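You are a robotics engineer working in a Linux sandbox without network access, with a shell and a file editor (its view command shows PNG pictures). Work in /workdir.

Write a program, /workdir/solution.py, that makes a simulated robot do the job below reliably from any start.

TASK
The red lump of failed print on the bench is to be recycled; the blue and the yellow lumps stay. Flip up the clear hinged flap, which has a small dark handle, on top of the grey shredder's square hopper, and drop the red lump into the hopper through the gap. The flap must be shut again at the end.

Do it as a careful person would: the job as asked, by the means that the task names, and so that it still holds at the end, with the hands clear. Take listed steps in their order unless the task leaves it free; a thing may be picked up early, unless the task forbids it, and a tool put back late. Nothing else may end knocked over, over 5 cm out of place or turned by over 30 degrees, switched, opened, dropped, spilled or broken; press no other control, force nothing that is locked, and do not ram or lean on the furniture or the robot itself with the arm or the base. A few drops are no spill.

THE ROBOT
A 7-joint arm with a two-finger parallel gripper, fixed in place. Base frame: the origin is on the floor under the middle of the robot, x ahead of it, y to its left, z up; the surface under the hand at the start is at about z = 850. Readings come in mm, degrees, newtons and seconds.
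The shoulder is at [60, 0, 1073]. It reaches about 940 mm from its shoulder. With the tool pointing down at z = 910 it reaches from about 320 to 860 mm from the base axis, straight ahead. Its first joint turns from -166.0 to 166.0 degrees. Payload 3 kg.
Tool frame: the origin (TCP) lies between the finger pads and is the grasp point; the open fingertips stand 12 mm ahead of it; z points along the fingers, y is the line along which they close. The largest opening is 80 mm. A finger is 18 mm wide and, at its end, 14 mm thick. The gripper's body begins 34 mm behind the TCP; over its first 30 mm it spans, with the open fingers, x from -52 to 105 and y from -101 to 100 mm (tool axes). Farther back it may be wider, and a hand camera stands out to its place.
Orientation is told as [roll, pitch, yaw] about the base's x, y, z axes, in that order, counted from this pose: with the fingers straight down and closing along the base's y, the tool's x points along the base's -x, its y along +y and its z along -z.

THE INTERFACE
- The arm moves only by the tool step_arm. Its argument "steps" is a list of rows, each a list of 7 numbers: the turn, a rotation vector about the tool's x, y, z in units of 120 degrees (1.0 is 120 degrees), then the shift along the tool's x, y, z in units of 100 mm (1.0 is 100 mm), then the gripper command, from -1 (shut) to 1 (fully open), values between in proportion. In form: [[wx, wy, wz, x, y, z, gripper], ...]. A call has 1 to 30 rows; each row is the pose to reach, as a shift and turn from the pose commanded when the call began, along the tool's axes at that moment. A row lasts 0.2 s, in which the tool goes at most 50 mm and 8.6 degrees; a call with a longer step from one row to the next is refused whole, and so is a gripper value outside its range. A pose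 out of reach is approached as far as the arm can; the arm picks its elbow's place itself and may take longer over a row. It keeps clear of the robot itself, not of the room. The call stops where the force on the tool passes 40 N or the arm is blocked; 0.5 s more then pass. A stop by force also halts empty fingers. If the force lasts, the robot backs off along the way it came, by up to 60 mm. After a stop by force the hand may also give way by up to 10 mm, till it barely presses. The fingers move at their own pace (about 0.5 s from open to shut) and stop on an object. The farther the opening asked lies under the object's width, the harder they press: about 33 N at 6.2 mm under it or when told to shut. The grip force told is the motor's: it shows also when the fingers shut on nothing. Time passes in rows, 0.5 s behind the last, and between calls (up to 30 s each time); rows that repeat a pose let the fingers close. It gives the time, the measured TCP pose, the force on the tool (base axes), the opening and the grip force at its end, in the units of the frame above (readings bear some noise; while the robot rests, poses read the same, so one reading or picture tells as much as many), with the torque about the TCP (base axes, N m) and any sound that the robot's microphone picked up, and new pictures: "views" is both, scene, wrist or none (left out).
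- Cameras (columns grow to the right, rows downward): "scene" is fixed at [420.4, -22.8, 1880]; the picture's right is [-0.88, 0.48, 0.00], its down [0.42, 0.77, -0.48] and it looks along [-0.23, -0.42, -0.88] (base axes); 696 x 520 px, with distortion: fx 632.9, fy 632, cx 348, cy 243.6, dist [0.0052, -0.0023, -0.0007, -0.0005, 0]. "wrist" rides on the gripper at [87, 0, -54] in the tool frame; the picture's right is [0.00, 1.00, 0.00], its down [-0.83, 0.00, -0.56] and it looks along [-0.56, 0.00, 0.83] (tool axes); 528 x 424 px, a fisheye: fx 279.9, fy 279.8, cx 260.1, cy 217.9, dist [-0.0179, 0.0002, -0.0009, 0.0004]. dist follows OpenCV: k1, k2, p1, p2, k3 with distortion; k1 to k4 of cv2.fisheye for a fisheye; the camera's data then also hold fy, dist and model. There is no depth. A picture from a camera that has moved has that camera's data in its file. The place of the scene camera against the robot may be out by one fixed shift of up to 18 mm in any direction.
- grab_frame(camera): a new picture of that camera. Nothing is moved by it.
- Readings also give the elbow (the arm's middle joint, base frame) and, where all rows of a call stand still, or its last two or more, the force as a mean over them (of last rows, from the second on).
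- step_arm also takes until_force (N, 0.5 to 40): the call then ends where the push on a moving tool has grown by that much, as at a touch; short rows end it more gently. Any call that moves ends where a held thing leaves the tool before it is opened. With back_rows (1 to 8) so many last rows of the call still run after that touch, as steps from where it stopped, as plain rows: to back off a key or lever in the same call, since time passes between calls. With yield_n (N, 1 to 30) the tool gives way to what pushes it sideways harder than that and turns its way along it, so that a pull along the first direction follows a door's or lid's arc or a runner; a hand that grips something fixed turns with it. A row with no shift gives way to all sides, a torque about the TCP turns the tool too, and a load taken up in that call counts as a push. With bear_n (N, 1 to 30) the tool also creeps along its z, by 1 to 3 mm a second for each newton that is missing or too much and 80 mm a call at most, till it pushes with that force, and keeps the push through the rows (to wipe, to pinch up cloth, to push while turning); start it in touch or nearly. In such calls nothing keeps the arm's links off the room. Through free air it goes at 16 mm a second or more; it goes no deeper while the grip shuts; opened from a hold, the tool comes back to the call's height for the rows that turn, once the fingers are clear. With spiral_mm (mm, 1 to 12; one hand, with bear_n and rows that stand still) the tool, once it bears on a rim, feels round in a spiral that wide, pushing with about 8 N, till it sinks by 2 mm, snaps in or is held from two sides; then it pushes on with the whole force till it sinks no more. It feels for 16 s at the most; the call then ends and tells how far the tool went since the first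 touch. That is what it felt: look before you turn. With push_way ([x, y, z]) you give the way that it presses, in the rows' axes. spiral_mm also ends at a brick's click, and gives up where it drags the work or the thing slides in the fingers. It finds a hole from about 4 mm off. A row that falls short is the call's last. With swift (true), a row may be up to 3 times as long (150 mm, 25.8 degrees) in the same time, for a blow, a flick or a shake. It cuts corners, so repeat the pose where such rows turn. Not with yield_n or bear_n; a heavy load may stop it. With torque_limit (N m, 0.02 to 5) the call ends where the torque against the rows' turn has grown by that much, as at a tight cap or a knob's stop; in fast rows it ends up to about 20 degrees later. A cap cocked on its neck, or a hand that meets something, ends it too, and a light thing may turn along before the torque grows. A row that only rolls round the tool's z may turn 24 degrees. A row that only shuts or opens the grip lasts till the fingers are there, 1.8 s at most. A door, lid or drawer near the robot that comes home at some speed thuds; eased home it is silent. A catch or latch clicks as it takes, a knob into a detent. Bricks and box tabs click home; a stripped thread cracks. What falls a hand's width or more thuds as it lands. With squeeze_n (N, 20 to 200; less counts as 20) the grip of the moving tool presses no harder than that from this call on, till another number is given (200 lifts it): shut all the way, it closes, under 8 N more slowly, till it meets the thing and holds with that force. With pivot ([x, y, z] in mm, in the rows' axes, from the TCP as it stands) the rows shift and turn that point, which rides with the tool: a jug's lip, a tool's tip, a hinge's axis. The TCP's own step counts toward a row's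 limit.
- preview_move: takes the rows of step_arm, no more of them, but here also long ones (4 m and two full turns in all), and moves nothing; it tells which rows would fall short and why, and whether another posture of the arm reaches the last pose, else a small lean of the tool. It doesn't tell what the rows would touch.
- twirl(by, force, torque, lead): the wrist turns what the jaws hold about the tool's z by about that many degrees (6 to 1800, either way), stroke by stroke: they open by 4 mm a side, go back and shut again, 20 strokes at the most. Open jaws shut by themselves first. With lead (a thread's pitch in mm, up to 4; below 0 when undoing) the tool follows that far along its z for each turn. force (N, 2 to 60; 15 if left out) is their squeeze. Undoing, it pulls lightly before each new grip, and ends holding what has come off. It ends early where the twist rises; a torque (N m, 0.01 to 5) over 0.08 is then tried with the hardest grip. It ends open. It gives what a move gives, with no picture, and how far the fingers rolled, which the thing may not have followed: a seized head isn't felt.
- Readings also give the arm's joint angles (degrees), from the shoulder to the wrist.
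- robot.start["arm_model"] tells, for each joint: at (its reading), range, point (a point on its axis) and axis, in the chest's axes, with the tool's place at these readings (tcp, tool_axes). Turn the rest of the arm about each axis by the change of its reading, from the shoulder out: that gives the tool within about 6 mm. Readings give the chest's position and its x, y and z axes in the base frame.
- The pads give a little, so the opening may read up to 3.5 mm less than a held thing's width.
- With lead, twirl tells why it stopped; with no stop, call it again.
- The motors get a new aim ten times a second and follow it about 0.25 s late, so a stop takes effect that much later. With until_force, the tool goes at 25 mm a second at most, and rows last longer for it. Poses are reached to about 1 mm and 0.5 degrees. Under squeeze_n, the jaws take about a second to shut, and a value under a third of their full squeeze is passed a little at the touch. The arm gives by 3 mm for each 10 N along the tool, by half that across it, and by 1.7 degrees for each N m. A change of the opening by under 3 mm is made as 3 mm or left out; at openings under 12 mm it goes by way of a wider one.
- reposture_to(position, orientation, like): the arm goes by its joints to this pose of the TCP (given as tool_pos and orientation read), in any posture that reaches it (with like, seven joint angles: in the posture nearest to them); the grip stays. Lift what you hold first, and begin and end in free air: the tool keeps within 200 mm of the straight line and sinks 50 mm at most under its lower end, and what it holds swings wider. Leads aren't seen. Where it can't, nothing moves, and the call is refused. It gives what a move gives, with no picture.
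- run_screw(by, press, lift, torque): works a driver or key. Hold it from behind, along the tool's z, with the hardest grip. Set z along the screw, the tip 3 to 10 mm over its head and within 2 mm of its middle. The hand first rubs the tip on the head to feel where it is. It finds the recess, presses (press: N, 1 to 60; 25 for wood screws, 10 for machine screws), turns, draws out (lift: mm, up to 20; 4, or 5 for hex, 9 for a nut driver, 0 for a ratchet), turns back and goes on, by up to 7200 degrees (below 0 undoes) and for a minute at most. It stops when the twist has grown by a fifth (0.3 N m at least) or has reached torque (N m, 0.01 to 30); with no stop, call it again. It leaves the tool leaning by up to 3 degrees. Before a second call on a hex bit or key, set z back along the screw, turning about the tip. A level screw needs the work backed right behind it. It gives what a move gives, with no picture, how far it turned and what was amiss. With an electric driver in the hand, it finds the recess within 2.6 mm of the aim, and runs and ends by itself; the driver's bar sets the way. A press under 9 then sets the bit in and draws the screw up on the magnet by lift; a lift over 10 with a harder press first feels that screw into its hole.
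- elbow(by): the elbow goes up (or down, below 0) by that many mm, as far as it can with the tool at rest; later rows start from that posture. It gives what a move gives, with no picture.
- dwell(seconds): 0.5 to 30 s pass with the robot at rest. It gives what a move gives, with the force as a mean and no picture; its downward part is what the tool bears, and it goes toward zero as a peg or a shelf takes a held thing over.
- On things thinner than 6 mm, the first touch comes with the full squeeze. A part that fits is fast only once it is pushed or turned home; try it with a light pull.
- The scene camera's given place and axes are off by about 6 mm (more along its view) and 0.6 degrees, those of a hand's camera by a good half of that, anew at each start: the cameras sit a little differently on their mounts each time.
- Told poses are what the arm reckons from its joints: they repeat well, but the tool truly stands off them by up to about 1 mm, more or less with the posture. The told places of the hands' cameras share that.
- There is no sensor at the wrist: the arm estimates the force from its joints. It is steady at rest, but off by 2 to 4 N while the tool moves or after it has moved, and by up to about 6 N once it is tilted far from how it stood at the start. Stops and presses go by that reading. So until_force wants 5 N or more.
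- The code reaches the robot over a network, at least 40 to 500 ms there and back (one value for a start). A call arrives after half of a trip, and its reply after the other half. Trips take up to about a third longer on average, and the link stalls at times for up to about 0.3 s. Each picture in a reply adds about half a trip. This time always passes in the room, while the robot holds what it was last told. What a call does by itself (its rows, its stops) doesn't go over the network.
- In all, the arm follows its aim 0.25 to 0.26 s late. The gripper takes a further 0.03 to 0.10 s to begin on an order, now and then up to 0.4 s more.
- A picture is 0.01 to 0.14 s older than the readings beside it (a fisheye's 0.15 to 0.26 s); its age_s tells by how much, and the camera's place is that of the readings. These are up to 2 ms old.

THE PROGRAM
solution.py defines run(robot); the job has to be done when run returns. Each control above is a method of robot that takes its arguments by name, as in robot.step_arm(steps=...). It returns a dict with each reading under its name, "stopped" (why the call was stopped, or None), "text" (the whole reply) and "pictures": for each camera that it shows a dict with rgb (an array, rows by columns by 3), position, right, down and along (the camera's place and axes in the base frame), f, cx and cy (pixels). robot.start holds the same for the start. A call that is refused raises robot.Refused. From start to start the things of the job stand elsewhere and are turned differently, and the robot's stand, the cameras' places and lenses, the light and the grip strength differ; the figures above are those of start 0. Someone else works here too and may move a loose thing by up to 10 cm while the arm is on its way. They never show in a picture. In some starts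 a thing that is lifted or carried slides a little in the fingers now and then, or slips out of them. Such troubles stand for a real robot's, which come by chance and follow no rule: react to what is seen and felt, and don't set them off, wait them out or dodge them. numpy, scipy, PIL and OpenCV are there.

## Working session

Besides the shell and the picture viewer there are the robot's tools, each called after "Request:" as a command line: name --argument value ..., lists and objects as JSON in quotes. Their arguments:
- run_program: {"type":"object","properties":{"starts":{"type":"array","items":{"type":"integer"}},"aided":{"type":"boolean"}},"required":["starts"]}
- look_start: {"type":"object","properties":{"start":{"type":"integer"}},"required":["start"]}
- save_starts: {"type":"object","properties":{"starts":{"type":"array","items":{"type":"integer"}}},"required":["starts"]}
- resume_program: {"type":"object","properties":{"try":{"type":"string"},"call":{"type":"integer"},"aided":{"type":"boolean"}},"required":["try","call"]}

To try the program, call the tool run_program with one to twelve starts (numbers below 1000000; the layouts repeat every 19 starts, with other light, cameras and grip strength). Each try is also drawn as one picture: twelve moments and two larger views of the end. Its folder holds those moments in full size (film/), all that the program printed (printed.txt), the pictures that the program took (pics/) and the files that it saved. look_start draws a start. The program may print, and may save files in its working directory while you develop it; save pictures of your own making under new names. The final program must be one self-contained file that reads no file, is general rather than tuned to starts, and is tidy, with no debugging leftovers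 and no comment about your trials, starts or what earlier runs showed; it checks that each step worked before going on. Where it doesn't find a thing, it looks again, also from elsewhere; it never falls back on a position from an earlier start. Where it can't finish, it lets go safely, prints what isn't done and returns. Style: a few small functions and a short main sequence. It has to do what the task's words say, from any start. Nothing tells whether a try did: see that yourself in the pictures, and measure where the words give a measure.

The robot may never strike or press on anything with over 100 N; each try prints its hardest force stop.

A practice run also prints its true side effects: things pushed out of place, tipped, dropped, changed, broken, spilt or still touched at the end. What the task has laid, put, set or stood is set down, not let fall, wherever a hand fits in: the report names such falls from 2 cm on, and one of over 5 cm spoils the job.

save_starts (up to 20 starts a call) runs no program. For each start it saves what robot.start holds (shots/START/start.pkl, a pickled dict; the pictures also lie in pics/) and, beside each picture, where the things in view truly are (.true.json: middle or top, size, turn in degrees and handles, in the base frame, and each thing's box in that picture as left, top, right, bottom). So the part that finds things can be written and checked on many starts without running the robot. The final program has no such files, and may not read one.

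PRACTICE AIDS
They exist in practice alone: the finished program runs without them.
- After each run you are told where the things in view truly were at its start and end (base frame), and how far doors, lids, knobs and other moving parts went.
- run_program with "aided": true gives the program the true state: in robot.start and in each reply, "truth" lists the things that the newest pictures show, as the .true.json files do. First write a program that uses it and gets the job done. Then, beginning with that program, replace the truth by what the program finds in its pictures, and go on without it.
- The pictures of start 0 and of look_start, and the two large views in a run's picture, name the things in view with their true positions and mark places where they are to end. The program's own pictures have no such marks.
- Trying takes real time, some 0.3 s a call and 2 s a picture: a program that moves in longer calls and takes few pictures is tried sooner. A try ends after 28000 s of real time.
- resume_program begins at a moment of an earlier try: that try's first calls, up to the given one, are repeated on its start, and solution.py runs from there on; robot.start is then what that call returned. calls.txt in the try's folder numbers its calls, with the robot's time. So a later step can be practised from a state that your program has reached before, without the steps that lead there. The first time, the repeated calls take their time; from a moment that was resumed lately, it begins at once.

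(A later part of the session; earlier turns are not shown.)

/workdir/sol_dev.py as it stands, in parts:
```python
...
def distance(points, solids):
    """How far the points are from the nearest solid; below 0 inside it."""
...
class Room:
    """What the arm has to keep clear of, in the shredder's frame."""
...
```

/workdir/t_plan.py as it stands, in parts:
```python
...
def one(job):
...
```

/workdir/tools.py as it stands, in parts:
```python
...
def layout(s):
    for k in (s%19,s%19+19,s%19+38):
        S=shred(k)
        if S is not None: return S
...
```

```bash
cd /workdir && nproc && time OMP_NUM_THREADS=1 python3 t_plan.py 0 | cut -c1-260 | sed -e 's/carry [^|]*| //'
```

```text
2
0 [-261. -163.] flap 85 | grasp [100.  -0.  -0.] [19. 29.] shy0 | ymin -163 jar 193 | drop [ -0.  -0. -10.] [13. 10.] z1072
1 [  43. -192.] flap 85 | grasp [140.  -0.  -0.] [19. 26.] shy0 | ymin -192 jar 146 | drop [ -0.  -0. -10.] [13. 10.] z1072
2 [  92. -207.] flap 85 | grasp [ 90. -30.   0.] [19. 21.] shy0 | ymin -207 jar 154 | drop [ -0.  -0. -10.] [13. 10.] z1072
3 [ 282. -196.] flap 70 | grasp [70. 14. -5.] [19. 18.] shy0 | ymin -205 jar 3 | drop [ -0.  -0. -20.] [13.  6.] z1072
4 [ 283. -195.] flap 85 | grasp [-60.  17.  10.] [19. 16.] shy0 | ymin -178 jar 87 | drop [ -0.  -0. -10.] [13. 10.] z1072
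5 [ -83. -104.] flap 61 | grasp [ -0.  -0. -32.] [11.  4.] shy0 | ymin -160 jar 215 | drop [ -0.  -0. -20.] [13.  6.] z1072
6 [  79. -174.] flap 85 | grasp [120. -26. -14.] [19. 22.] shy0 | ymin -199 jar 158 | drop [ -0.  -0. -10.] [13. 10.] z1072
7 [  84. -173.] flap 79 | grasp [140.  -6.  -8.] [19. 14.] shy0 | ymin -186 jar 116 | drop [ -0.  -0. -15.] [13.  8.] z1072 | bench4 HIDDEN
8 [  50. -175.] flap 85 | grasp [130. -15. -13.] [19. 35.] shy0 | ymin -197 jar 169 | drop [ -0.  -0. -10.] [13. 10.] z1072
9 [ -51. -243.] flap 85 | grasp [50. -8.  6.] [19. 49.] shy0 | ymin -232 jar 193 | drop [ -0.  -0. -10.] [13. 10.] z1072
10 [ 116. -222.] flap 76 | grasp [-50. -15. -13.] [19. 20.] shy0 | ymin -222 jar 93 | drop [ -0.  -0. -15.] [13.  8.] z1072
11 [  63. -154.] flap 85 | grasp [130. -23. -19.] [19. 28.] shy0 | ymin -186 jar 166 | drop [ -0.  -0. -10.] [13. 10.] z1072
12 [-255.  -86.] flap 61 | grasp [-30.  -7. -13.] [19. 21.] shy0 | ymin -220 jar 190 | drop [ -0.  -0. -20.] [13.  6.] z1072
13 [  41. -253.] flap 85 | grasp [ 60. -17.  10.] [19. 41.] shy0 | ymin -236 jar 193 | drop [ -0.  -0. -10.] [13. 10.] z1072
14 [-145. -151.] flap 85 | grasp [ 10.   3. -15.] [19. 28.] shy0 | ymin -176 jar 224 | drop [ -0.  -0. -10.] [13. 10.] z1072
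15 [  20. -102.] flap 85 | grasp [ -0.  -0. -15.] [11. 13.] shy0 | ymin -160 jar 169 | drop [ -0.  -0. -10.] [13. 10.] z1072
16 [-210. -130.] flap 64 | grasp [-10.  -3. -20.] [19. 19.] shy0 | ymin -164 jar 189 | drop [ -0.  -0. -20.] [13.  6.] z1072
17 [ 172. -237.] flap 85 | grasp [170.  -5. -29.] [19. 17.] shy0 | ymin -237 jar 61 | drop [ -0.  -0. -15.] [13.  8.] z1072
18 [ 270. -187.] flap 79 | grasp [70. 23. -8.] [19. 15.] shy0 | ymin -187 jar 3 | drop [ -0.  -0. -15.] [13.  8.] z1072
real	1m19.666s
user	2m24.654s
sys	0m3.829s
```

```bash
cd /workdir && cat > t_carry.py <<'EOF'
import t_plan
for s in (3, 18, 4, 17, 10):
    print([p for p in t_plan.one((s, 0)).split(' | ') if p.startswith(('carry', 'ymin'))], t_plan.layout(s))
EOF
OMP_NUM_THREADS=1 python3 t_carry.py
```

```text
['carry [ 306 -205  964] [ 100 -160 1180] [   0 -138 1175] [   0  -58 1175]', 'ymin -205 jar 3'] [350. 600.   0.]
['carry [ 270 -187  967] [ 100 -160 1180] [   0 -128 1178] [   0  -48 1178]', 'ymin -187 jar 3'] [350. 500.   0.]
['carry [ 312 -178  961] [ 312 -160 1030] [   0  -39 1180]', 'ymin -178 jar 87'] [ 530. -177. -135.]
['carry [ 172 -237  967] [ 100 -160 1030] [   0 -160 1180] [   0  -48 1178]', 'ymin -237 jar 61'] [318. 530.  45.]
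['carry [ 116 -222  967] [   0 -128 1178] [   0  -48 1178]', 'ymin -222 jar 93'] [106. 672.  45.]
```

```bash
cd /workdir && cat > t_carry.py <<'EOF'
import t_plan, numpy as np, sol_dev as D
def hazard(self, points):
    overhang = np.maximum(-170 - points[:, :2], 0).sum(1) * (points[:, 2] - D.BENCH) / 4000
    low = points * [1, 1, 0] + [0, 0, D.BENCH + 65]
    return overhang + 4 * np.clip(1 - D.distance(low, D.MACHINE) / 45, 0, 1) + 12 * np.clip(1 - D.distance(low, self.loose.values()) / 45, 0, 1)
D.Room.hazard = hazard
for s in (3, 18, 4, 17, 10):
    print([p for p in t_plan.one((s, 0)).split(' | ') if p.startswith(('carry', 'ymin'))], t_plan.layout(s))
EOF
OMP_NUM_THREADS=1 python3 t_carry.py
```

```text
['carry [ 306 -205  964] [ 306 -160  964] [  80  -58 1175] [   0  -58 1175]', 'ymin -205 jar 76'] [350. 600.   0.]
['carry [ 270 -187  967] [ 350 -187  967] [ 100  -60 1300] [ 100 -160 1300] [   0 -160 1300] [   0  -48 1178]', 'ymin -187 jar 82'] [350. 500.   0.]
['carry [ 312 -178  961] [ 312 -160 1030] [   0  -39 1180]', 'ymin -178 jar 87'] [ 530. -177. -135.]
['carry [ 172 -237  967] [ 100 -237  967] [ 100 -160 1030] [   0 -160 1180] [   0  -48 1178]', 'ymin -237 jar 79'] [318. 530.  45.]
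['carry [ 116 -222  967] [   0 -128 1178] [   0  -48 1178]', 'ymin -222 jar 93'] [106. 672.  45.]
```

```bash
cd /workdir && sed -n '575,776p' solution.py
```

```text
    match = cv2.GaussianBlur(sample(cam, image, to_base(site, cells), 0), (0, 0), 2)
    _, _, stats, middles = cv2.connectedComponentsWithStats((match > 0.5).astype(np.uint8))
    found = [np.r_[[left, front] + 2 * middles[i], z] for i in np.argsort(-stats[:, 4])
             if i and least < 4 * stats[i, 4] < most]
    return [middle for middle in found if in_sight(to_site(site, cam["position"]), middle)]


def shows(cam, site, middle, radius):
    """Whether a thing on the bench lies wholly in the picture."""
    return project(cam, to_base(site, middle + patch((-radius, radius, 3), (-radius, radius, 3), 0)))[1].all()


def scan_bench(cam, room):
    """Notes the loose things that the picture shows; tells whether the red lump is among them."""
    images, eye = colours(cam), to_site(room.site, cam["position"])
    for colour, (least, level, radius, height) in LOOSE.items():
        for middle in blobs(cam, room.site, images[colour], BENCH_TOP, BENCH + level, least)[:1]:
            steep = np.linalg.norm((middle - eye)[:2]) < 2 * (eye[2] - BENCH)
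            better = colour not in room.loose or shows(cam, room.site, middle, radius)
            if steep and better and middle[0] > radius - 300:
                room.loose[colour] = [*middle[[0, 0, 1, 1]], BENCH, BENCH + height, radius]
    for lump in blobs(cam, room.site, images["red"], BENCH_TOP, BENCH + 9, 350, 2600):
        if shows(cam, room.site, lump, 14):
            room.lump = lump
            return True
    return False


# Views are the point looked at, the distances, and the tool's headings and leans, the preferred ones first.
SHREDDER_VIEWS = [((-20, -64, 1040), [span], headings, (8, 18, 28))
                  for span, headings in ((290, (-50, -40, -30)), (290, (50, 40, 30)), (340, (0, -15, 15)))]
BENCH_VIEWS = [((x, y, BENCH + 15), (400, 340, 460), (0, 30, -30, 60, -60, 90, -90), (0, -10, 10, 20, 30))
               for x, y in ((0, -170), (-220, -100), (250, -170), (200, 40), (-250, 60))]
HOPPER_VIEWS = [((0, y, 1030), (300, 330, 270), (0, 30, -30, 60, -60, 90, -90), (-20, -15, -10, -5, 0))
                for y in (-20, -42)]


def pictures_from(hand, room, views):
    """One picture after another, from those of the views that the arm can get to."""
    for view in views:
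        with suppress(Unfinished):
            hand.ready(room, view_options(*view), 80)
            yield hand.look()


def look_round(hand, room):
    """Pictures of the surroundings, taken with the arm drawn in."""
    for bearing in sorted((-75, -30, 20, 65), key=lambda bearing: abs(bearing - hand.q[0])):
        if hand.reach(room, np.array([bearing, -35, 0, 95, 0, 115, 0]), 80):
            yield hand.look()
    yield hand.robot.grab_frame(camera="scene")["pictures"]["scene"]


def find_lump(hand, room):
    """Looks over the bench from one place after another; tells whether the red lump lies there."""
    return any(scan_bench(cam, room) for cam in pictures_from(hand, room, BENCH_VIEWS))


def in_hopper(hand, room):
    """Looks into the hopper; tells whether the red lump lies there."""
    return any(blobs(cam, room.site, colours(cam)["red"], HOPPER_FLOOR, 1030, 120)
               for cam in pictures_from(hand, room, HOPPER_VIEWS))


# ---- The steps of the job ----

def find_shredder(hand, room):
    """Spots the shredder in the pictures so far and measures it from three sides."""
    site, match = spot_shredder(hand.pictures)
    if match < 0.68:
        hand.pictures += look_round(hand, room)
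        site, match = spot_shredder(hand.pictures)
    need(match > 0.62, "it is in none of the pictures")
    rough = Room(site, unseen=[*FURNITURE[0, :5], BENCH + 90, 0])
    views = list(pictures_from(hand, rough, SHREDDER_VIEWS))
    hand.pictures += views
    need(len(views) > 1, "the arm can't get to look at it")
    site, mount, share = fit_shredder(views, site)
    need(share > 0.75, "its edges don't match the pictures")
    room.site, hand.mount = site, mount
    for cam in views:
        scan_bench(corrected(cam, mount), room)


@contextmanager
def by_the_handle(hand, room, ends):
    """Takes the handle in a way that reaches one of these angles, and lets go afterwards.

    Gives that angle and a function that swings the flap through angles.
    """
    need(not hand.holds(LUMP_WIDTH), "the hand isn't free")
    path, _, _, flaps = hand.ready(room, flap_options(room.flap, ends), 22)
    offset = path[2] - handle_at(room.flap)

    def swing(angles):
        arrived = hand.glide(to_base(room.site, handle_at(angles) + offset))
        room.flap = angle_of(to_site(room.site, hand.at) - offset)
        need(hand.holds(HANDLE_WIDTH), "the handle slipped out of the fingers")
        return arrived
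    try:
        need(hand.glide(to_base(room.site, path[2]), until_force=10), "the way to the handle is blocked")
        hand.grip(0)
        need(hand.holds(HANDLE_WIDTH), "the fingers missed the handle")
        yield flaps[-1], swing
    finally:
        hand.grip(22)
        hand.glide(hand.place - 50 * hand.axes[:, 2])


def open_flap(hand, room):
    """Swings the flap up as far as the arm can follow it."""
    with by_the_handle(hand, room, np.arange(88, 54, -3)) as (end, swing):
        need(swing(np.linspace(room.flap, end, 25)[1:]), "the flap is stuck")


def shut_flap(hand, room):
    """Eases the flap down and presses on, a little at a time, until its catch clicks."""
    with by_the_handle(hand, room, [0]) as (_, swing):
        need(swing(np.linspace(room.flap, 6, 22)[1:]), "the flap is stuck")
        hand.heard = ""
        for angles in [[4, 2, 1, 0], *np.arange(-1.0, -13, -1)[:, None]]:
            if not swing(angles) or "click" in hand.heard:
                break
        need(room.flap < (1.5 if "click" in hand.heard else 0.3), "its catch doesn't take")
        room.flap = 0.0


def hover_over_lump(hand, room):
    """Comes over the red lump, following it if it has been moved; gives the way down to it."""
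    for _ in range(5):
        need(room.lump is not None or find_lump(hand, room), "the red lump is nowhere on the bench")
        aim, room.lump = room.lump, None
        path, axes, _ = hand.ready(room, grasp_options(aim[:2]), 54)
        seen = scan_bench(hand.look(), room)
        on_aim = seen and np.all(np.abs((room.lump - aim) @ axes)[:2] < [6, 4])
        if on_aim and np.min(room.hand_space(path, axes, 54)) > 0:
            return to_base(room.site, path)
    raise Unfinished("the red lump doesn't stay in sight")


def pick_up(hand, room):
    """Takes the red lump off the bench."""
    path = hover_over_lump(hand, room)
    if hand.glide(path[2]) and hand.glide(path[-1], until_force=10):
        hand.grip(0)
    if not hand.holds(LUMP_WIDTH):
        hand.grip(54)
    hand.glide(path[0])
    need(hand.holds(LUMP_WIDTH), "the fingers didn't get the lump")


def let_go(hand, room, options):
    """Lowers the lump along the best of these ways and opens the fingers at its end."""
    path = to_base(room.site, hand.ready(room, options, 48)[0])
    down = hand.glide(path[2]) and hand.glide(path[-1], until_force=10)
    if down or np.linalg.norm(hand.at - path[-1]) < 15:
        hand.grip(48)
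    hand.glide(path[0])
    need(not hand.holds(LUMP_WIDTH), "the way down is blocked")


def feed_lump(hand, room):
    """Brings the red lump into the hopper, from the fingers or from wherever it lies by now."""
    if not hand.holds(LUMP_WIDTH):
        if room.lump is None and in_hopper(hand, room):
            return
        pick_up(hand, room)
    let_go(hand, room, drop_options())
    need(in_hopper(hand, room), "the red lump isn't seen in the hopper")


def put_back(hand, room):
    let_go(hand, room, grasp_options(room.lump[:2]))


def stand_clear(hand, room):
    hand.ready(room, view_options(*SHREDDER_VIEWS[-1]), 80)


def attempt(step, hand, room, what, tries=3):
    """Tries a step until it works; says what isn't done if it never does."""
    for _ in range(tries):
        try:
            step(hand, room)
            return True
        except (Unfinished, hand.robot.Refused) as problem:
            reason = problem
    print(f"Not done: {what} ({reason}).")
    return False


def run(robot):
    hand, room = Hand(robot), Room(OUT_OF_REACH)
    if not attempt(find_shredder, hand, room, "finding the shredder, and so the whole job"):
        return
    if attempt(open_flap, hand, room, "opening the flap and feeding in the red lump"):
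        attempt(feed_lump, hand, room, "dropping the red lump into the hopper", tries=7)
    if hand.holds(LUMP_WIDTH):
        attempt(put_back, hand, room, "putting the red lump back")
    if room.flap:
        attempt(shut_flap, hand, room, "shutting the flap")
    attempt(stand_clear, hand, room, "drawing the hand clear")
```

Request:
run_program --starts '[10000,10001,10002,10003,10004,10005,10006,10007,10008,10009,10010,10011]' --aided false

```text
start 10000: the program ran to its end; ended at 116 s after 61 calls; force stops 0; side effects: none; picture: runs/035_start10000/film.png
truly, at the start (base frame, mm): failed print middle [276.0, 221.0, 863.0], turned -24.0 degrees; shredder hopper top [450.0, 300.0, 1015.0], turned -90.0 degrees
truly, at the end (base frame, mm): failed print middle [475.0, 261.0, 1034.0], turned 43.0 degrees; shredder hopper top [450.0, 300.0, 1015.0], turned -90.0 degrees; shredder lid middle [446.0, 300.0, 1101.0], turned to -0.0 degrees (shut 0.0, open 100.0); front shredder rotor middle [424.0, 300.0, 995.0], turned to 0.0 degrees (shut 0.0, open 360.0); plastic shredder power switch middle [365.0, 422.0, 975.0], turned to 7.0 degrees (shut -7.0, open 7.0); rear shredder rotor middle [476.0, 300.0, 995.0], turned to 0.0 degrees (shut 0.0, open 360.0); plastic shredder run button middle [367.0, 472.0, 980.0], slid to -0.0 (shut 0.0, open 3.0); flake cup middle [450.0, 300.0, 891.0], turned -90.0 degrees; failed print middle [300.0, 382.0, 863.0], turned 50.0 degrees
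truly, parts that move: shredder lid turns from 0 (shut) to 100 (open) degrees: -0 at the start, -0 to 85.1 on the way, -0 at the end; front shredder rotor turns from 0 (shut) to 360 (open) degrees: 0 at the start, 0 to 0 on the way, 0 at the end; plastic shredder power switch turns from -7 (shut) to 7 (open) degrees: 7 at the start, 7 to 7 on the way, 7 at the end; rear shredder rotor turns from 0 (shut) to 360 (open) degrees: 0 at the start, 0 to 0 on the way, 0 at the end; plastic shredder run button slides from 0 (shut) to 3 (open) mm: -0 at the start, -0 to -0 on the way, -0 at the end

start 10001: the program ran to its end; ended at 128 s after 70 calls; force stops 0; side effects: none; picture: runs/035_start10001/film.png
truly, at the start (base frame, mm): failed print middle [327.0, 466.0, 863.0], turned -98.0 degrees; shredder hopper top [500.0, 550.0, 1015.0], turned -90.0 degrees; shredder lid middle [496.0, 550.0, 1101.0], turned to -0.0 degrees (shut 0.0, open 100.0)
truly, at the end (base frame, mm): failed print middle [500.0, 558.0, 1025.0], turned 79.0 degrees; shredder hopper top [500.0, 550.0, 1015.0], turned -90.0 degrees; shredder lid middle [496.0, 550.0, 1101.0], turned to -0.0 degrees (shut 0.0, open 100.0); front shredder rotor middle [474.0, 550.0, 995.0], turned to -0.0 degrees (shut 0.0, open 360.0); plastic shredder power switch middle [415.0, 672.0, 975.0], turned to 7.0 degrees (shut -7.0, open 7.0); rear shredder rotor middle [526.0, 550.0, 995.0], turned to -0.0 degrees (shut 0.0, open 360.0); plastic shredder run button middle [417.0, 722.0, 980.0], slid to -0.0 (shut 0.0, open 3.0); flake cup middle [500.0, 550.0, 891.0], turned -90.0 degrees
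truly, parts that move: shredder lid turns from 0 (shut) to 100 (open) degrees: -0 at the start, -0 to 78.8 on the way, -0 at the end; front shredder rotor turns from 0 (shut) to 360 (open) degrees: 0 at the start, 0 to 0 on the way, -0 at the end; rear shredder rotor turns from 0 (shut) to 360 (open) degrees: 0 at the start, 0 to 0 on the way, -0 at the end; plastic shredder power switch turns from -7 (shut) to 7 (open) degrees: 7 at the start, 7 to 7 on the way, 7 at the end; plastic shredder run button slides from 0 (shut) to 3 (open) mm: -0 at the start, -0 to -0 on the way, -0 at the end

start 10002: the program ran to its end; ended at 103 s after 59 calls; force stops 0; side effects: none; picture: runs/035_start10002/film.png
truly, at the start (base frame, mm): failed print middle [275.0, 250.0, 863.0], turned 82.0 degrees; shredder hopper top [450.0, 300.0, 1015.0], turned -90.0 degrees; shredder lid middle [446.0, 300.0, 1101.0], turned to -0.0 degrees (shut 0.0, open 100.0); rear shredder rotor middle [476.0, 300.0, 995.0], turned to 0.0 degrees (shut 0.0, open 360.0); front shredder rotor middle [424.0, 300.0, 995.0], turned to 0.0 degrees (shut 0.0, open 360.0)
truly, at the end (base frame, mm): failed print middle [485.0, 298.0, 1033.0], turned -70.0 degrees; shredder lid middle [446.0, 300.0, 1101.0], turned to -0.0 degrees (shut 0.0, open 100.0); front shredder rotor middle [424.0, 300.0, 995.0], turned to -0.0 degrees (shut 0.0, open 360.0); plastic shredder power switch middle [365.0, 422.0, 975.0], turned to 7.0 degrees (shut -7.0, open 7.0); rear shredder rotor middle [476.0, 300.0, 995.0], turned to -0.0 degrees (shut 0.0, open 360.0); plastic shredder run button middle [367.0, 472.0, 980.0], slid to -0.0 (shut 0.0, open 3.0); flake cup middle [450.0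, 300.0, 891.0], turned -90.0 degrees; failed print middle [300.0, 382.0, 863.0], turned 50.0 degrees; failed print middle [240.0, 432.0, 863.0], turned 100.0 degrees
truly, parts that move: shredder lid turns from 0 (shut) to 100 (open) degrees: -0 at the start, -0 to 84.6 on the way, -0 at the end; rear shredder rotor turns from 0 (shut) to 360 (open) degrees: 0 at the start, 0 to 0 on the way, -0 at the end; front shredder rotor turns from 0 (shut) to 360 (open) degrees: 0 at the start, 0 to 0 on the way, -0 at the end; plastic shredder power switch turns from -7 (shut) to 7 (open) degrees: 7 at the start, 7 to 7 on the way, 7 at the end; plastic shredder run button slides from 0 (shut) to 3 (open) mm: -0 at the start, -0 to -0 on the way, -0 at the end

start 10003: the program ran to its end; ended at 108 s after 58 calls; force stops 0; side effects: none; picture: runs/035_start10003/film.png
truly, at the start (base frame, mm): failed print middle [257.0, 301.0, 863.0], turned -70.0 degrees; shredder hopper top [500.0, 250.0, 1015.0], turned -90.0 degrees; shredder lid middle [496.0, 250.0, 1101.0], turned to -0.0 degrees (shut 0.0, open 100.0); plastic shredder run button middle [417.0, 422.0, 980.0], slid to -0.0 (shut 0.0, open 3.0); plastic shredder power switch middle [415.0, 372.0, 975.0], turned to 7.0 degrees (shut -7.0, open 7.0)
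truly, at the end (base frame, mm): failed print middle [502.0, 247.0, 1025.0], turned -119.0 degrees; shredder lid middle [496.0, 250.0, 1101.0], turned to -0.0 degrees (shut 0.0, open 100.0); plastic shredder power switch middle [415.0, 372.0, 975.0], turned to 7.0 degrees (shut -7.0, open 7.0); rear shredder rotor middle [526.0, 250.0, 995.0], turned to 0.0 degrees (shut 0.0, open 360.0); plastic shredder run button middle [417.0, 422.0, 980.0], slid to -0.0 (shut 0.0, open 3.0); flake cup middle [500.0, 250.0, 891.0], turned -90.0 degrees
truly, parts that move: shredder lid turns from 0 (shut) to 100 (open) degrees: -0 at the start, -0 to 84.7 on the way, -0 at the end; plastic shredder run button slides from 0 (shut) to 3 (open) mm: -0 at the start, -0 to -0 on the way, -0 at the end; plastic shredder power switch turns from -7 (shut) to 7 (open) degrees: 7 at the start, 7 to 7 on the way, 7 at the end; front shredder rotor turns from 0 (shut) to 360 (open) degrees: 0 at the start, 0 to 0.1 on the way, 0.1 at the end; rear shredder rotor turns from 0 (shut) to 360 (open) degrees: 0 at the start, 0 to 0 on the way, 0 at the end

start 10004: the program ran to its end; ended at 99 s after 60 calls; force stops 0; side effects: none; picture: runs/035_start10004/film.png
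truly, at the start (base frame, mm): failed print middle [345.0, 597.0, 863.0], turned 49.0 degrees; shredder hopper top [106.0, 672.0, 1015.0], turned 45.0 degrees
truly, at the end (base frame, mm): failed print middle [134.0, 700.0, 1025.0], turned -49.0 degrees; shredder lid middle [109.0, 669.0, 1101.0], turned to -0.0 degrees (shut 0.0, open 100.0); front shredder rotor middle [124.0, 653.0, 995.0], turned to -0.0 degrees (shut 0.0, open 360.0); plastic shredder power switch middle [80.0, 525.0, 975.0], turned to 7.0 degrees (shut -7.0, open 7.0); rear shredder rotor middle [88.0, 690.0, 995.0], turned to 0.0 degrees (shut 0.0, open 360.0); plastic shredder run button middle [43.0, 491.0, 980.0], slid to -0.0 (shut 0.0, open 3.0); failed print middle [215.0, 569.0, 863.0], turned -175.0 degrees; flake cup middle [106.0, 672.0, 891.0], turned 45.0 degrees; failed print middle [222.0, 491.0, 863.0], turned -125.0 degrees
truly, parts that move: shredder lid turns from 0 (shut) to 100 (open) degrees: -0 at the start, -0 to 75.3 on the way, -0 at the end; plastic shredder power switch turns from -7 (shut) to 7 (open) degrees: 7 at the start, 7 to 7 on the way, 7 at the end; front shredder rotor turns from 0 (shut) to 360 (open) degrees: 0 at the start, 0 to 0 on the way, -0 at the end; rear shredder rotor turns from 0 (shut) to 360 (open) degrees: 0 at the start, 0 to 0 on the way, 0 at the end; plastic shredder run button slides from 0 (shut) to 3 (open) mm: -0 at the start, -0 to -0 on the way, -0 at the end; filament extruder heater switch turns from -7 (shut) to 7 (open) degrees: -7 at the start, -7 to -7 on the way, -7 at the end

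start 10005: the program ran to its end; ended at 99 s after 62 calls; force stops 0; side effects: none; picture: runs/035_start10005/film.png
truly, at the start (base frame, mm): failed print middle [296.0, 237.0, 863.0], turned 141.0 degrees; shredder hopper top [450.0, 300.0, 1015.0], turned -90.0 degrees; plastic shredder run button middle [367.0, 472.0, 980.0], slid to -0.0 (shut 0.0, open 3.0); plastic shredder power switch middle [365.0, 422.0, 975.0], turned to 7.0 degrees (shut -7.0, open 7.0); shredder lid middle [446.0, 300.0, 1101.0], turned to -0.0 degrees (shut 0.0, open 100.0)
truly, at the end (base frame, mm): failed print middle [450.0, 330.0, 1025.0], turned -4.0 degrees; shredder hopper top [450.0, 300.0, 1015.0], turned -90.0 degrees; shredder lid middle [446.0, 300.0, 1101.0], turned to -0.0 degrees (shut 0.0, open 100.0); front shredder rotor middle [424.0, 300.0, 995.0], turned to -0.0 degrees (shut 0.0, open 360.0); plastic shredder power switch middle [365.0, 422.0, 975.0], turned to 7.0 degrees (shut -7.0, open 7.0); rear shredder rotor middle [476.0, 300.0, 995.0], turned to 0.0 degrees (shut 0.0, open 360.0); plastic shredder run button middle [367.0, 472.0, 980.0], slid to -0.0 (shut 0.0, open 3.0); flake cup middle [450.0, 300.0, 891.0], turned -90.0 degrees; failed print middle [300.0, 415.0, 863.0], turned 50.0 degrees
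truly, parts that move: plastic shredder run button slides from 0 (shut) to 3 (open) mm: -0 at the start, -0 to -0 on the way, -0 at the end; plastic shredder power switch turns from -7 (shut) to 7 (open) degrees: 7 at the start, 7 to 7 on the way, 7 at the end; shredder lid turns from 0 (shut) to 100 (open) degrees: -0 at the start, -0 to 85.2 on the way, -0 at the end; front shredder rotor turns from 0 (shut) to 360 (open) degrees: 0 at the start, 0 to 0 on the way, -0 at the end; rear shredder rotor turns from 0 (shut) to 360 (open) degrees: 0 at the start, 0 to 0 on the way, 0 at the end

start 10006: the program ran to its end; ended at 107 s after 61 calls; force stops 0; side effects: none; picture: runs/035_start10006/film.png
truly, at the start (base frame, mm): failed print middle [360.0, 579.0, 863.0], turned -48.0 degrees; shredder hopper top [601.0, 460.0, 1015.0], turned -45.0 degrees
truly, at the end (base frame, mm): failed print middle [570.0, 490.0, 1024.0], turned -94.0 degrees; shredder lid middle [598.0, 456.0, 1101.0], turned to -0.0 degrees (shut 0.0, open 100.0); plastic shredder power switch middle [454.0, 485.0, 975.0], turned to 7.0 degrees (shut -7.0, open 7.0); rear shredder rotor middle [619.0, 478.0, 995.0], turned to 0.0 degrees (shut 0.0, open 360.0); plastic shredder run button middle [421.0, 523.0, 980.0], slid to -0.0 (shut 0.0, open 3.0); flake cup middle [601.0, 460.0, 891.0], turned -45.0 degrees
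truly, parts that move: shredder lid turns from 0 (shut) to 100 (open) degrees: -0 at the start, -0 to 60.9 on the way, -0 at the end; front shredder rotor turns from 0 (shut) to 360 (open) degrees: 0 at the start, 0 to 0 on the way, -0 at the end; plastic shredder power switch turns from -7 (shut) to 7 (open) degrees: 7 at the start, 7 to 7 on the way, 7 at the end; rear shredder rotor turns from 0 (shut) to 360 (open) degrees: 0 at the start, 0 to 0 on the way, 0 at the end; plastic shredder run button slides from 0 (shut) to 3 (open) mm: -0 at the start, -0 to -0 on the way, -0 at the end

start 10007: the program ran to its end; ended at 95 s after 58 calls; force stops 0; side effects: none; picture: runs/035_start10007/film.png
truly, at the start (base frame, mm): failed print middle [197.0, 259.0, 863.0], turned -155.0 degrees; shredder hopper top [450.0, 300.0, 1015.0], turned -90.0 degrees; shredder lid middle [446.0, 300.0, 1101.0], turned to -0.0 degrees (shut 0.0, open 100.0); front shredder rotor middle [424.0, 300.0, 995.0], turned to 0.0 degrees (shut 0.0, open 360.0); rear shredder rotor middle [476.0, 300.0, 995.0], turned to 0.0 degrees (shut 0.0, open 360.0)
truly, at the end (base frame, mm): failed print middle [450.0, 302.0, 1024.0], turned -90.0 degrees; shredder lid middle [446.0, 300.0, 1101.0], turned to -0.0 degrees (shut 0.0, open 100.0); front shredder rotor middle [424.0, 300.0, 995.0], turned to -0.0 degrees (shut 0.0, open 360.0); plastic shredder power switch middle [365.0, 422.0, 975.0], turned to 7.0 degrees (shut -7.0, open 7.0); rear shredder rotor middle [476.0, 300.0, 995.0], turned to 0.0 degrees (shut 0.0, open 360.0); plastic shredder run button middle [367.0, 472.0, 980.0], slid to -0.0 (shut 0.0, open 3.0); flake cup middle [450.0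, 300.0, 891.0], turned -90.0 degrees; failed print middle [300.0, 387.0, 863.0], turned 50.0 degrees
truly, parts that move: shredder lid turns from 0 (shut) to 100 (open) degrees: -0 at the start, -0 to 84.3 on the way, -0 at the end; front shredder rotor turns from 0 (shut) to 360 (open) degrees: 0 at the start, 0 to 0 on the way, -0 at the end; rear shredder rotor turns from 0 (shut) to 360 (open) degrees: 0 at the start, 0 to 0 on the way, 0 at the end; plastic shredder power switch turns from -7 (shut) to 7 (open) degrees: 7 at the start, 7 to 7 on the way, 7 at the end; plastic shredder run button slides from 0 (shut) to 3 (open) mm: -0 at the start, -0 to -0 on the way, -0 at the end

start 10008: the program ran to its end; ended at 105 s after 60 calls; force stops 0; side effects: none; picture: runs/035_start10008/film.png
truly, at the start (base frame, mm): failed print middle [299.0, 395.0, 863.0], turned -22.0 degrees; shredder hopper top [450.0, 250.0, 1015.0], turned -90.0 degrees; shredder lid middle [446.0, 250.0, 1101.0], turned to -0.0 degrees (shut 0.0, open 100.0); front shredder rotor middle [424.0, 250.0, 995.0], turned to 0.0 degrees (shut 0.0, open 360.0); rear shredder rotor middle [476.0, 250.0, 995.0], turned to 0.0 degrees (shut 0.0, open 360.0); plastic shredder run button middle [367.0, 422.0, 980.0], slid to -0.0 (shut 0.0, open 3.0)
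truly, at the end (base frame, mm): failed print middle [450.0, 216.0, 1025.0], turned 176.0 degrees; shredder lid middle [446.0, 250.0, 1101.0], turned to -0.0 degrees (shut 0.0, open 100.0); plastic shredder power switch middle [365.0, 372.0, 975.0], turned to 7.0 degrees (shut -7.0, open 7.0); rear shredder rotor middle [476.0, 250.0, 995.0], turned to 0.0 degrees (shut 0.0, open 360.0); plastic shredder run button middle [367.0, 422.0, 980.0], slid to -0.0 (shut 0.0, open 3.0); failed print middle [300.0, 299.0, 863.0], turned 50.0 degrees; flake cup middle [450.0, 250.0, 891.0], turned -90.0 degrees; failed print middle [240.0, 349.0, 863.0], turned 100.0 degrees
truly, parts that move: shredder lid turns from 0 (shut) to 100 (open) degrees: -0 at the start, -0 to 84.2 on the way, -0 at the end; front shredder rotor turns from 0 (shut) to 360 (open) degrees: 0 at the start, -0.1 to 0 on the way, -0.1 at the end; rear shredder rotor turns from 0 (shut) to 360 (open) degrees: 0 at the start, 0 to 0 on the way, 0 at the end; plastic shredder run button slides from 0 (shut) to 3 (open) mm: -0 at the start, -0 to -0 on the way, -0 at the end; plastic shredder power switch turns from -7 (shut) to 7 (open) degrees: 7 at the start, 7 to 7 on the way, 7 at the end

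start 10009: the program ran to its end; ended at 97 s after 59 calls; force stops 0; side effects: none; picture: runs/035_start10009/film.png
truly, at the start (base frame, mm): failed print middle [444.0, -48.0, 863.0], turned 115.0 degrees; shredder hopper top [530.0, -106.0, 1015.0], turned -135.0 degrees; shredder lid middle [527.0, -103.0, 1101.0], turned to -0.0 degrees (shut 0.0, open 100.0); plastic shredder power switch middle [556.0, 41.0, 975.0], turned to 7.0 degrees (shut -7.0, open 7.0); front shredder rotor middle [512.0, -88.0, 995.0], turned to 0.0 degrees (shut 0.0, open 360.0); plastic shredder run button middle [593.0, 74.0, 980.0], slid to -0.0 (shut 0.0, open 3.0); rear shredder rotor middle [549.0, -124.0, 995.0], turned to 0.0 degrees (shut 0.0, open 360.0)
truly, at the end (base frame, mm): failed print middle [511.0, -75.0, 1033.0], turned -91.0 degrees; shredder hopper top [530.0, -106.0, 1015.0], turned -135.0 degrees; shredder lid middle [527.0, -103.0, 1101.0], turned to -0.0 degrees (shut 0.0, open 100.0); front shredder rotor middle [512.0, -88.0, 995.0], turned to -0.0 degrees (shut 0.0, open 360.0); plastic shredder power switch middle [556.0, 41.0, 975.0], turned to 7.0 degrees (shut -7.0, open 7.0); rear shredder rotor middle [549.0, -124.0, 995.0], turned to 0.0 degrees (shut 0.0, open 360.0); plastic shredder run button middle [593.0, 74.0, 980.0], slid to -0.0 (shut 0.0, open 3.0); flake cup middle [530.0, -106.0, 891.0], turned -135.0 degrees; failed print middle [477.0, 53.0, 863.0], turned 5.0 degrees; failed print middle [470.0, 131.0, 863.0], turned 55.0 degrees
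truly, parts that move: shredder lid turns from 0 (shut) to 100 (open) degrees: -0 at the start, -0 to 84.8 on the way, -0 at the end; plastic shredder power switch turns from -7 (shut) to 7 (open) degrees: 7 at the start, 7 to 7 on the way, 7 at the end; front shredder rotor turns from 0 (shut) to 360 (open) degrees: 0 at the start, 0 to 0 on the way, -0 at the end; plastic shredder run button slides from 0 (shut) to 3 (open) mm: -0 at the start, -0 to -0 on the way, -0 at the end; rear shredder rotor turns from 0 (shut) to 360 (open) degrees: 0 at the start, 0 to 0 on the way, 0 at the end

start 10010: the program ran to its end; ended at 110 s after 62 calls; force stops 0; side effects: none; picture: runs/035_start10010/film.png
truly, at the start (base frame, mm): failed print middle [570.0, 460.0, 863.0], turned -11.0 degrees; shredder hopper top [700.0, 250.0, 1015.0], turned -90.0 degrees; shredder lid middle [696.0, 250.0, 1101.0], turned to -0.0 degrees (shut 0.0, open 100.0); front shredder rotor middle [674.0, 250.0, 995.0], turned to 0.0 degrees (shut 0.0, open 360.0)
truly, at the end (base frame, mm): failed print middle [698.0, 253.0, 1025.0], turned -16.0 degrees; shredder hopper top [700.0, 250.0, 1015.0], turned -90.0 degrees; shredder lid middle [696.0, 250.0, 1101.0], turned to -0.0 degrees (shut 0.0, open 100.0); front shredder rotor middle [674.0, 250.0, 995.0], turned to 0.0 degrees (shut 0.0, open 360.0); plastic shredder power switch middle [615.0, 372.0, 975.0], turned to 7.0 degrees (shut -7.0, open 7.0); rear shredder rotor middle [726.0, 250.0, 995.0], turned to 0.0 degrees (shut 0.0, open 360.0); plastic shredder run button middle [617.0, 422.0, 980.0], slid to -0.0 (shut 0.0, open 3.0); flake cup middle [700.0, 250.0, 891.0], turned -90.0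 degrees; failed print middle [550.0, 337.0, 863.0], turned 50.0 degrees
truly, parts that move: shredder lid turns from 0 (shut) to 100 (open) degrees: -0 at the start, -0 to 64 on the way, -0 at the end; front shredder rotor turns from 0 (shut) to 360 (open) degrees: 0 at the start, 0 to 0 on the way, 0 at the end; rear shredder rotor turns from 0 (shut) to 360 (open) degrees: 0 at the start, 0 to 0 on the way, 0 at the end; plastic shredder power switch turns from -7 (shut) to 7 (open) degrees: 7 at the start, 7 to 7 on the way, 7 at the end; plastic shredder run button slides from 0 (shut) to 3 (open) mm: -0 at the start, -0 to -0 on the way, -0 at the end

start 10011: the program ran to its end; ended at 92 s after 58 calls; force stops 0; side effects: none; picture: runs/035_start10011/film.png
truly, at the start (base frame, mm): failed print middle [607.0, 484.0, 863.0], turned 16.0 degrees; shredder hopper top [318.0, 530.0, 1015.0], turned 45.0 degrees; shredder lid middle [321.0, 527.0, 1101.0], turned to -0.0 degrees (shut 0.0, open 100.0); plastic shredder run button middle [255.0, 350.0, 980.0], slid to -0.0 (shut 0.0, open 3.0); plastic shredder power switch middle [292.0, 384.0, 975.0], turned to 7.0 degrees (shut -7.0, open 7.0); rear shredder rotor middle [300.0, 549.0, 995.0], turned to 0.0 degrees (shut 0.0, open 360.0)
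truly, at the end (base frame, mm): failed print middle [342.0, 554.0, 1024.0], turned -135.0 degrees; shredder lid middle [321.0, 527.0, 1101.0], turned to -0.0 degrees (shut 0.0, open 100.0); plastic shredder power switch middle [292.0, 384.0, 975.0], turned to 7.0 degrees (shut -7.0, open 7.0); rear shredder rotor middle [300.0, 549.0, 995.0], turned to -0.0 degrees (shut 0.0, open 360.0); plastic shredder run button middle [255.0, 350.0, 980.0], slid to -0.0 (shut 0.0, open 3.0); failed print middle [374.0, 374.0, 863.0], turned -175.0 degrees; flake cup middle [318.0, 530.0, 891.0], turned 45.0 degrees; failed print middle [381.0, 296.0, 863.0], turned -125.0 degrees
truly, parts that move: shredder lid turns from 0 (shut) to 100 (open) degrees: -0 at the start, -0 to 84.9 on the way, -0 at the end; plastic shredder run button slides from 0 (shut) to 3 (open) mm: -0 at the start, -0 to -0 on the way, -0 at the end; plastic shredder power switch turns from -7 (shut) to 7 (open) degrees: 7 at the start, 7 to 7 on the way, 7 at the end; rear shredder rotor turns from 0 (shut) to 360 (open) degrees: 0 at the start, 0 to 0 on the way, -0 at the end; front shredder rotor turns from 0 (shut) to 360 (open) degrees: 0 at the start, 0 to 0 on the way, -0 at the end; filament extruder heater switch turns from -7 (shut) to 7 (open) degrees: -7 at the start, -7 to -7 on the way, -7 at the end; filament extruder auger switch turns from -7 (shut) to 7 (open) degrees: -7 at the start, -7 to -7 on the way, -7 at the end
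```

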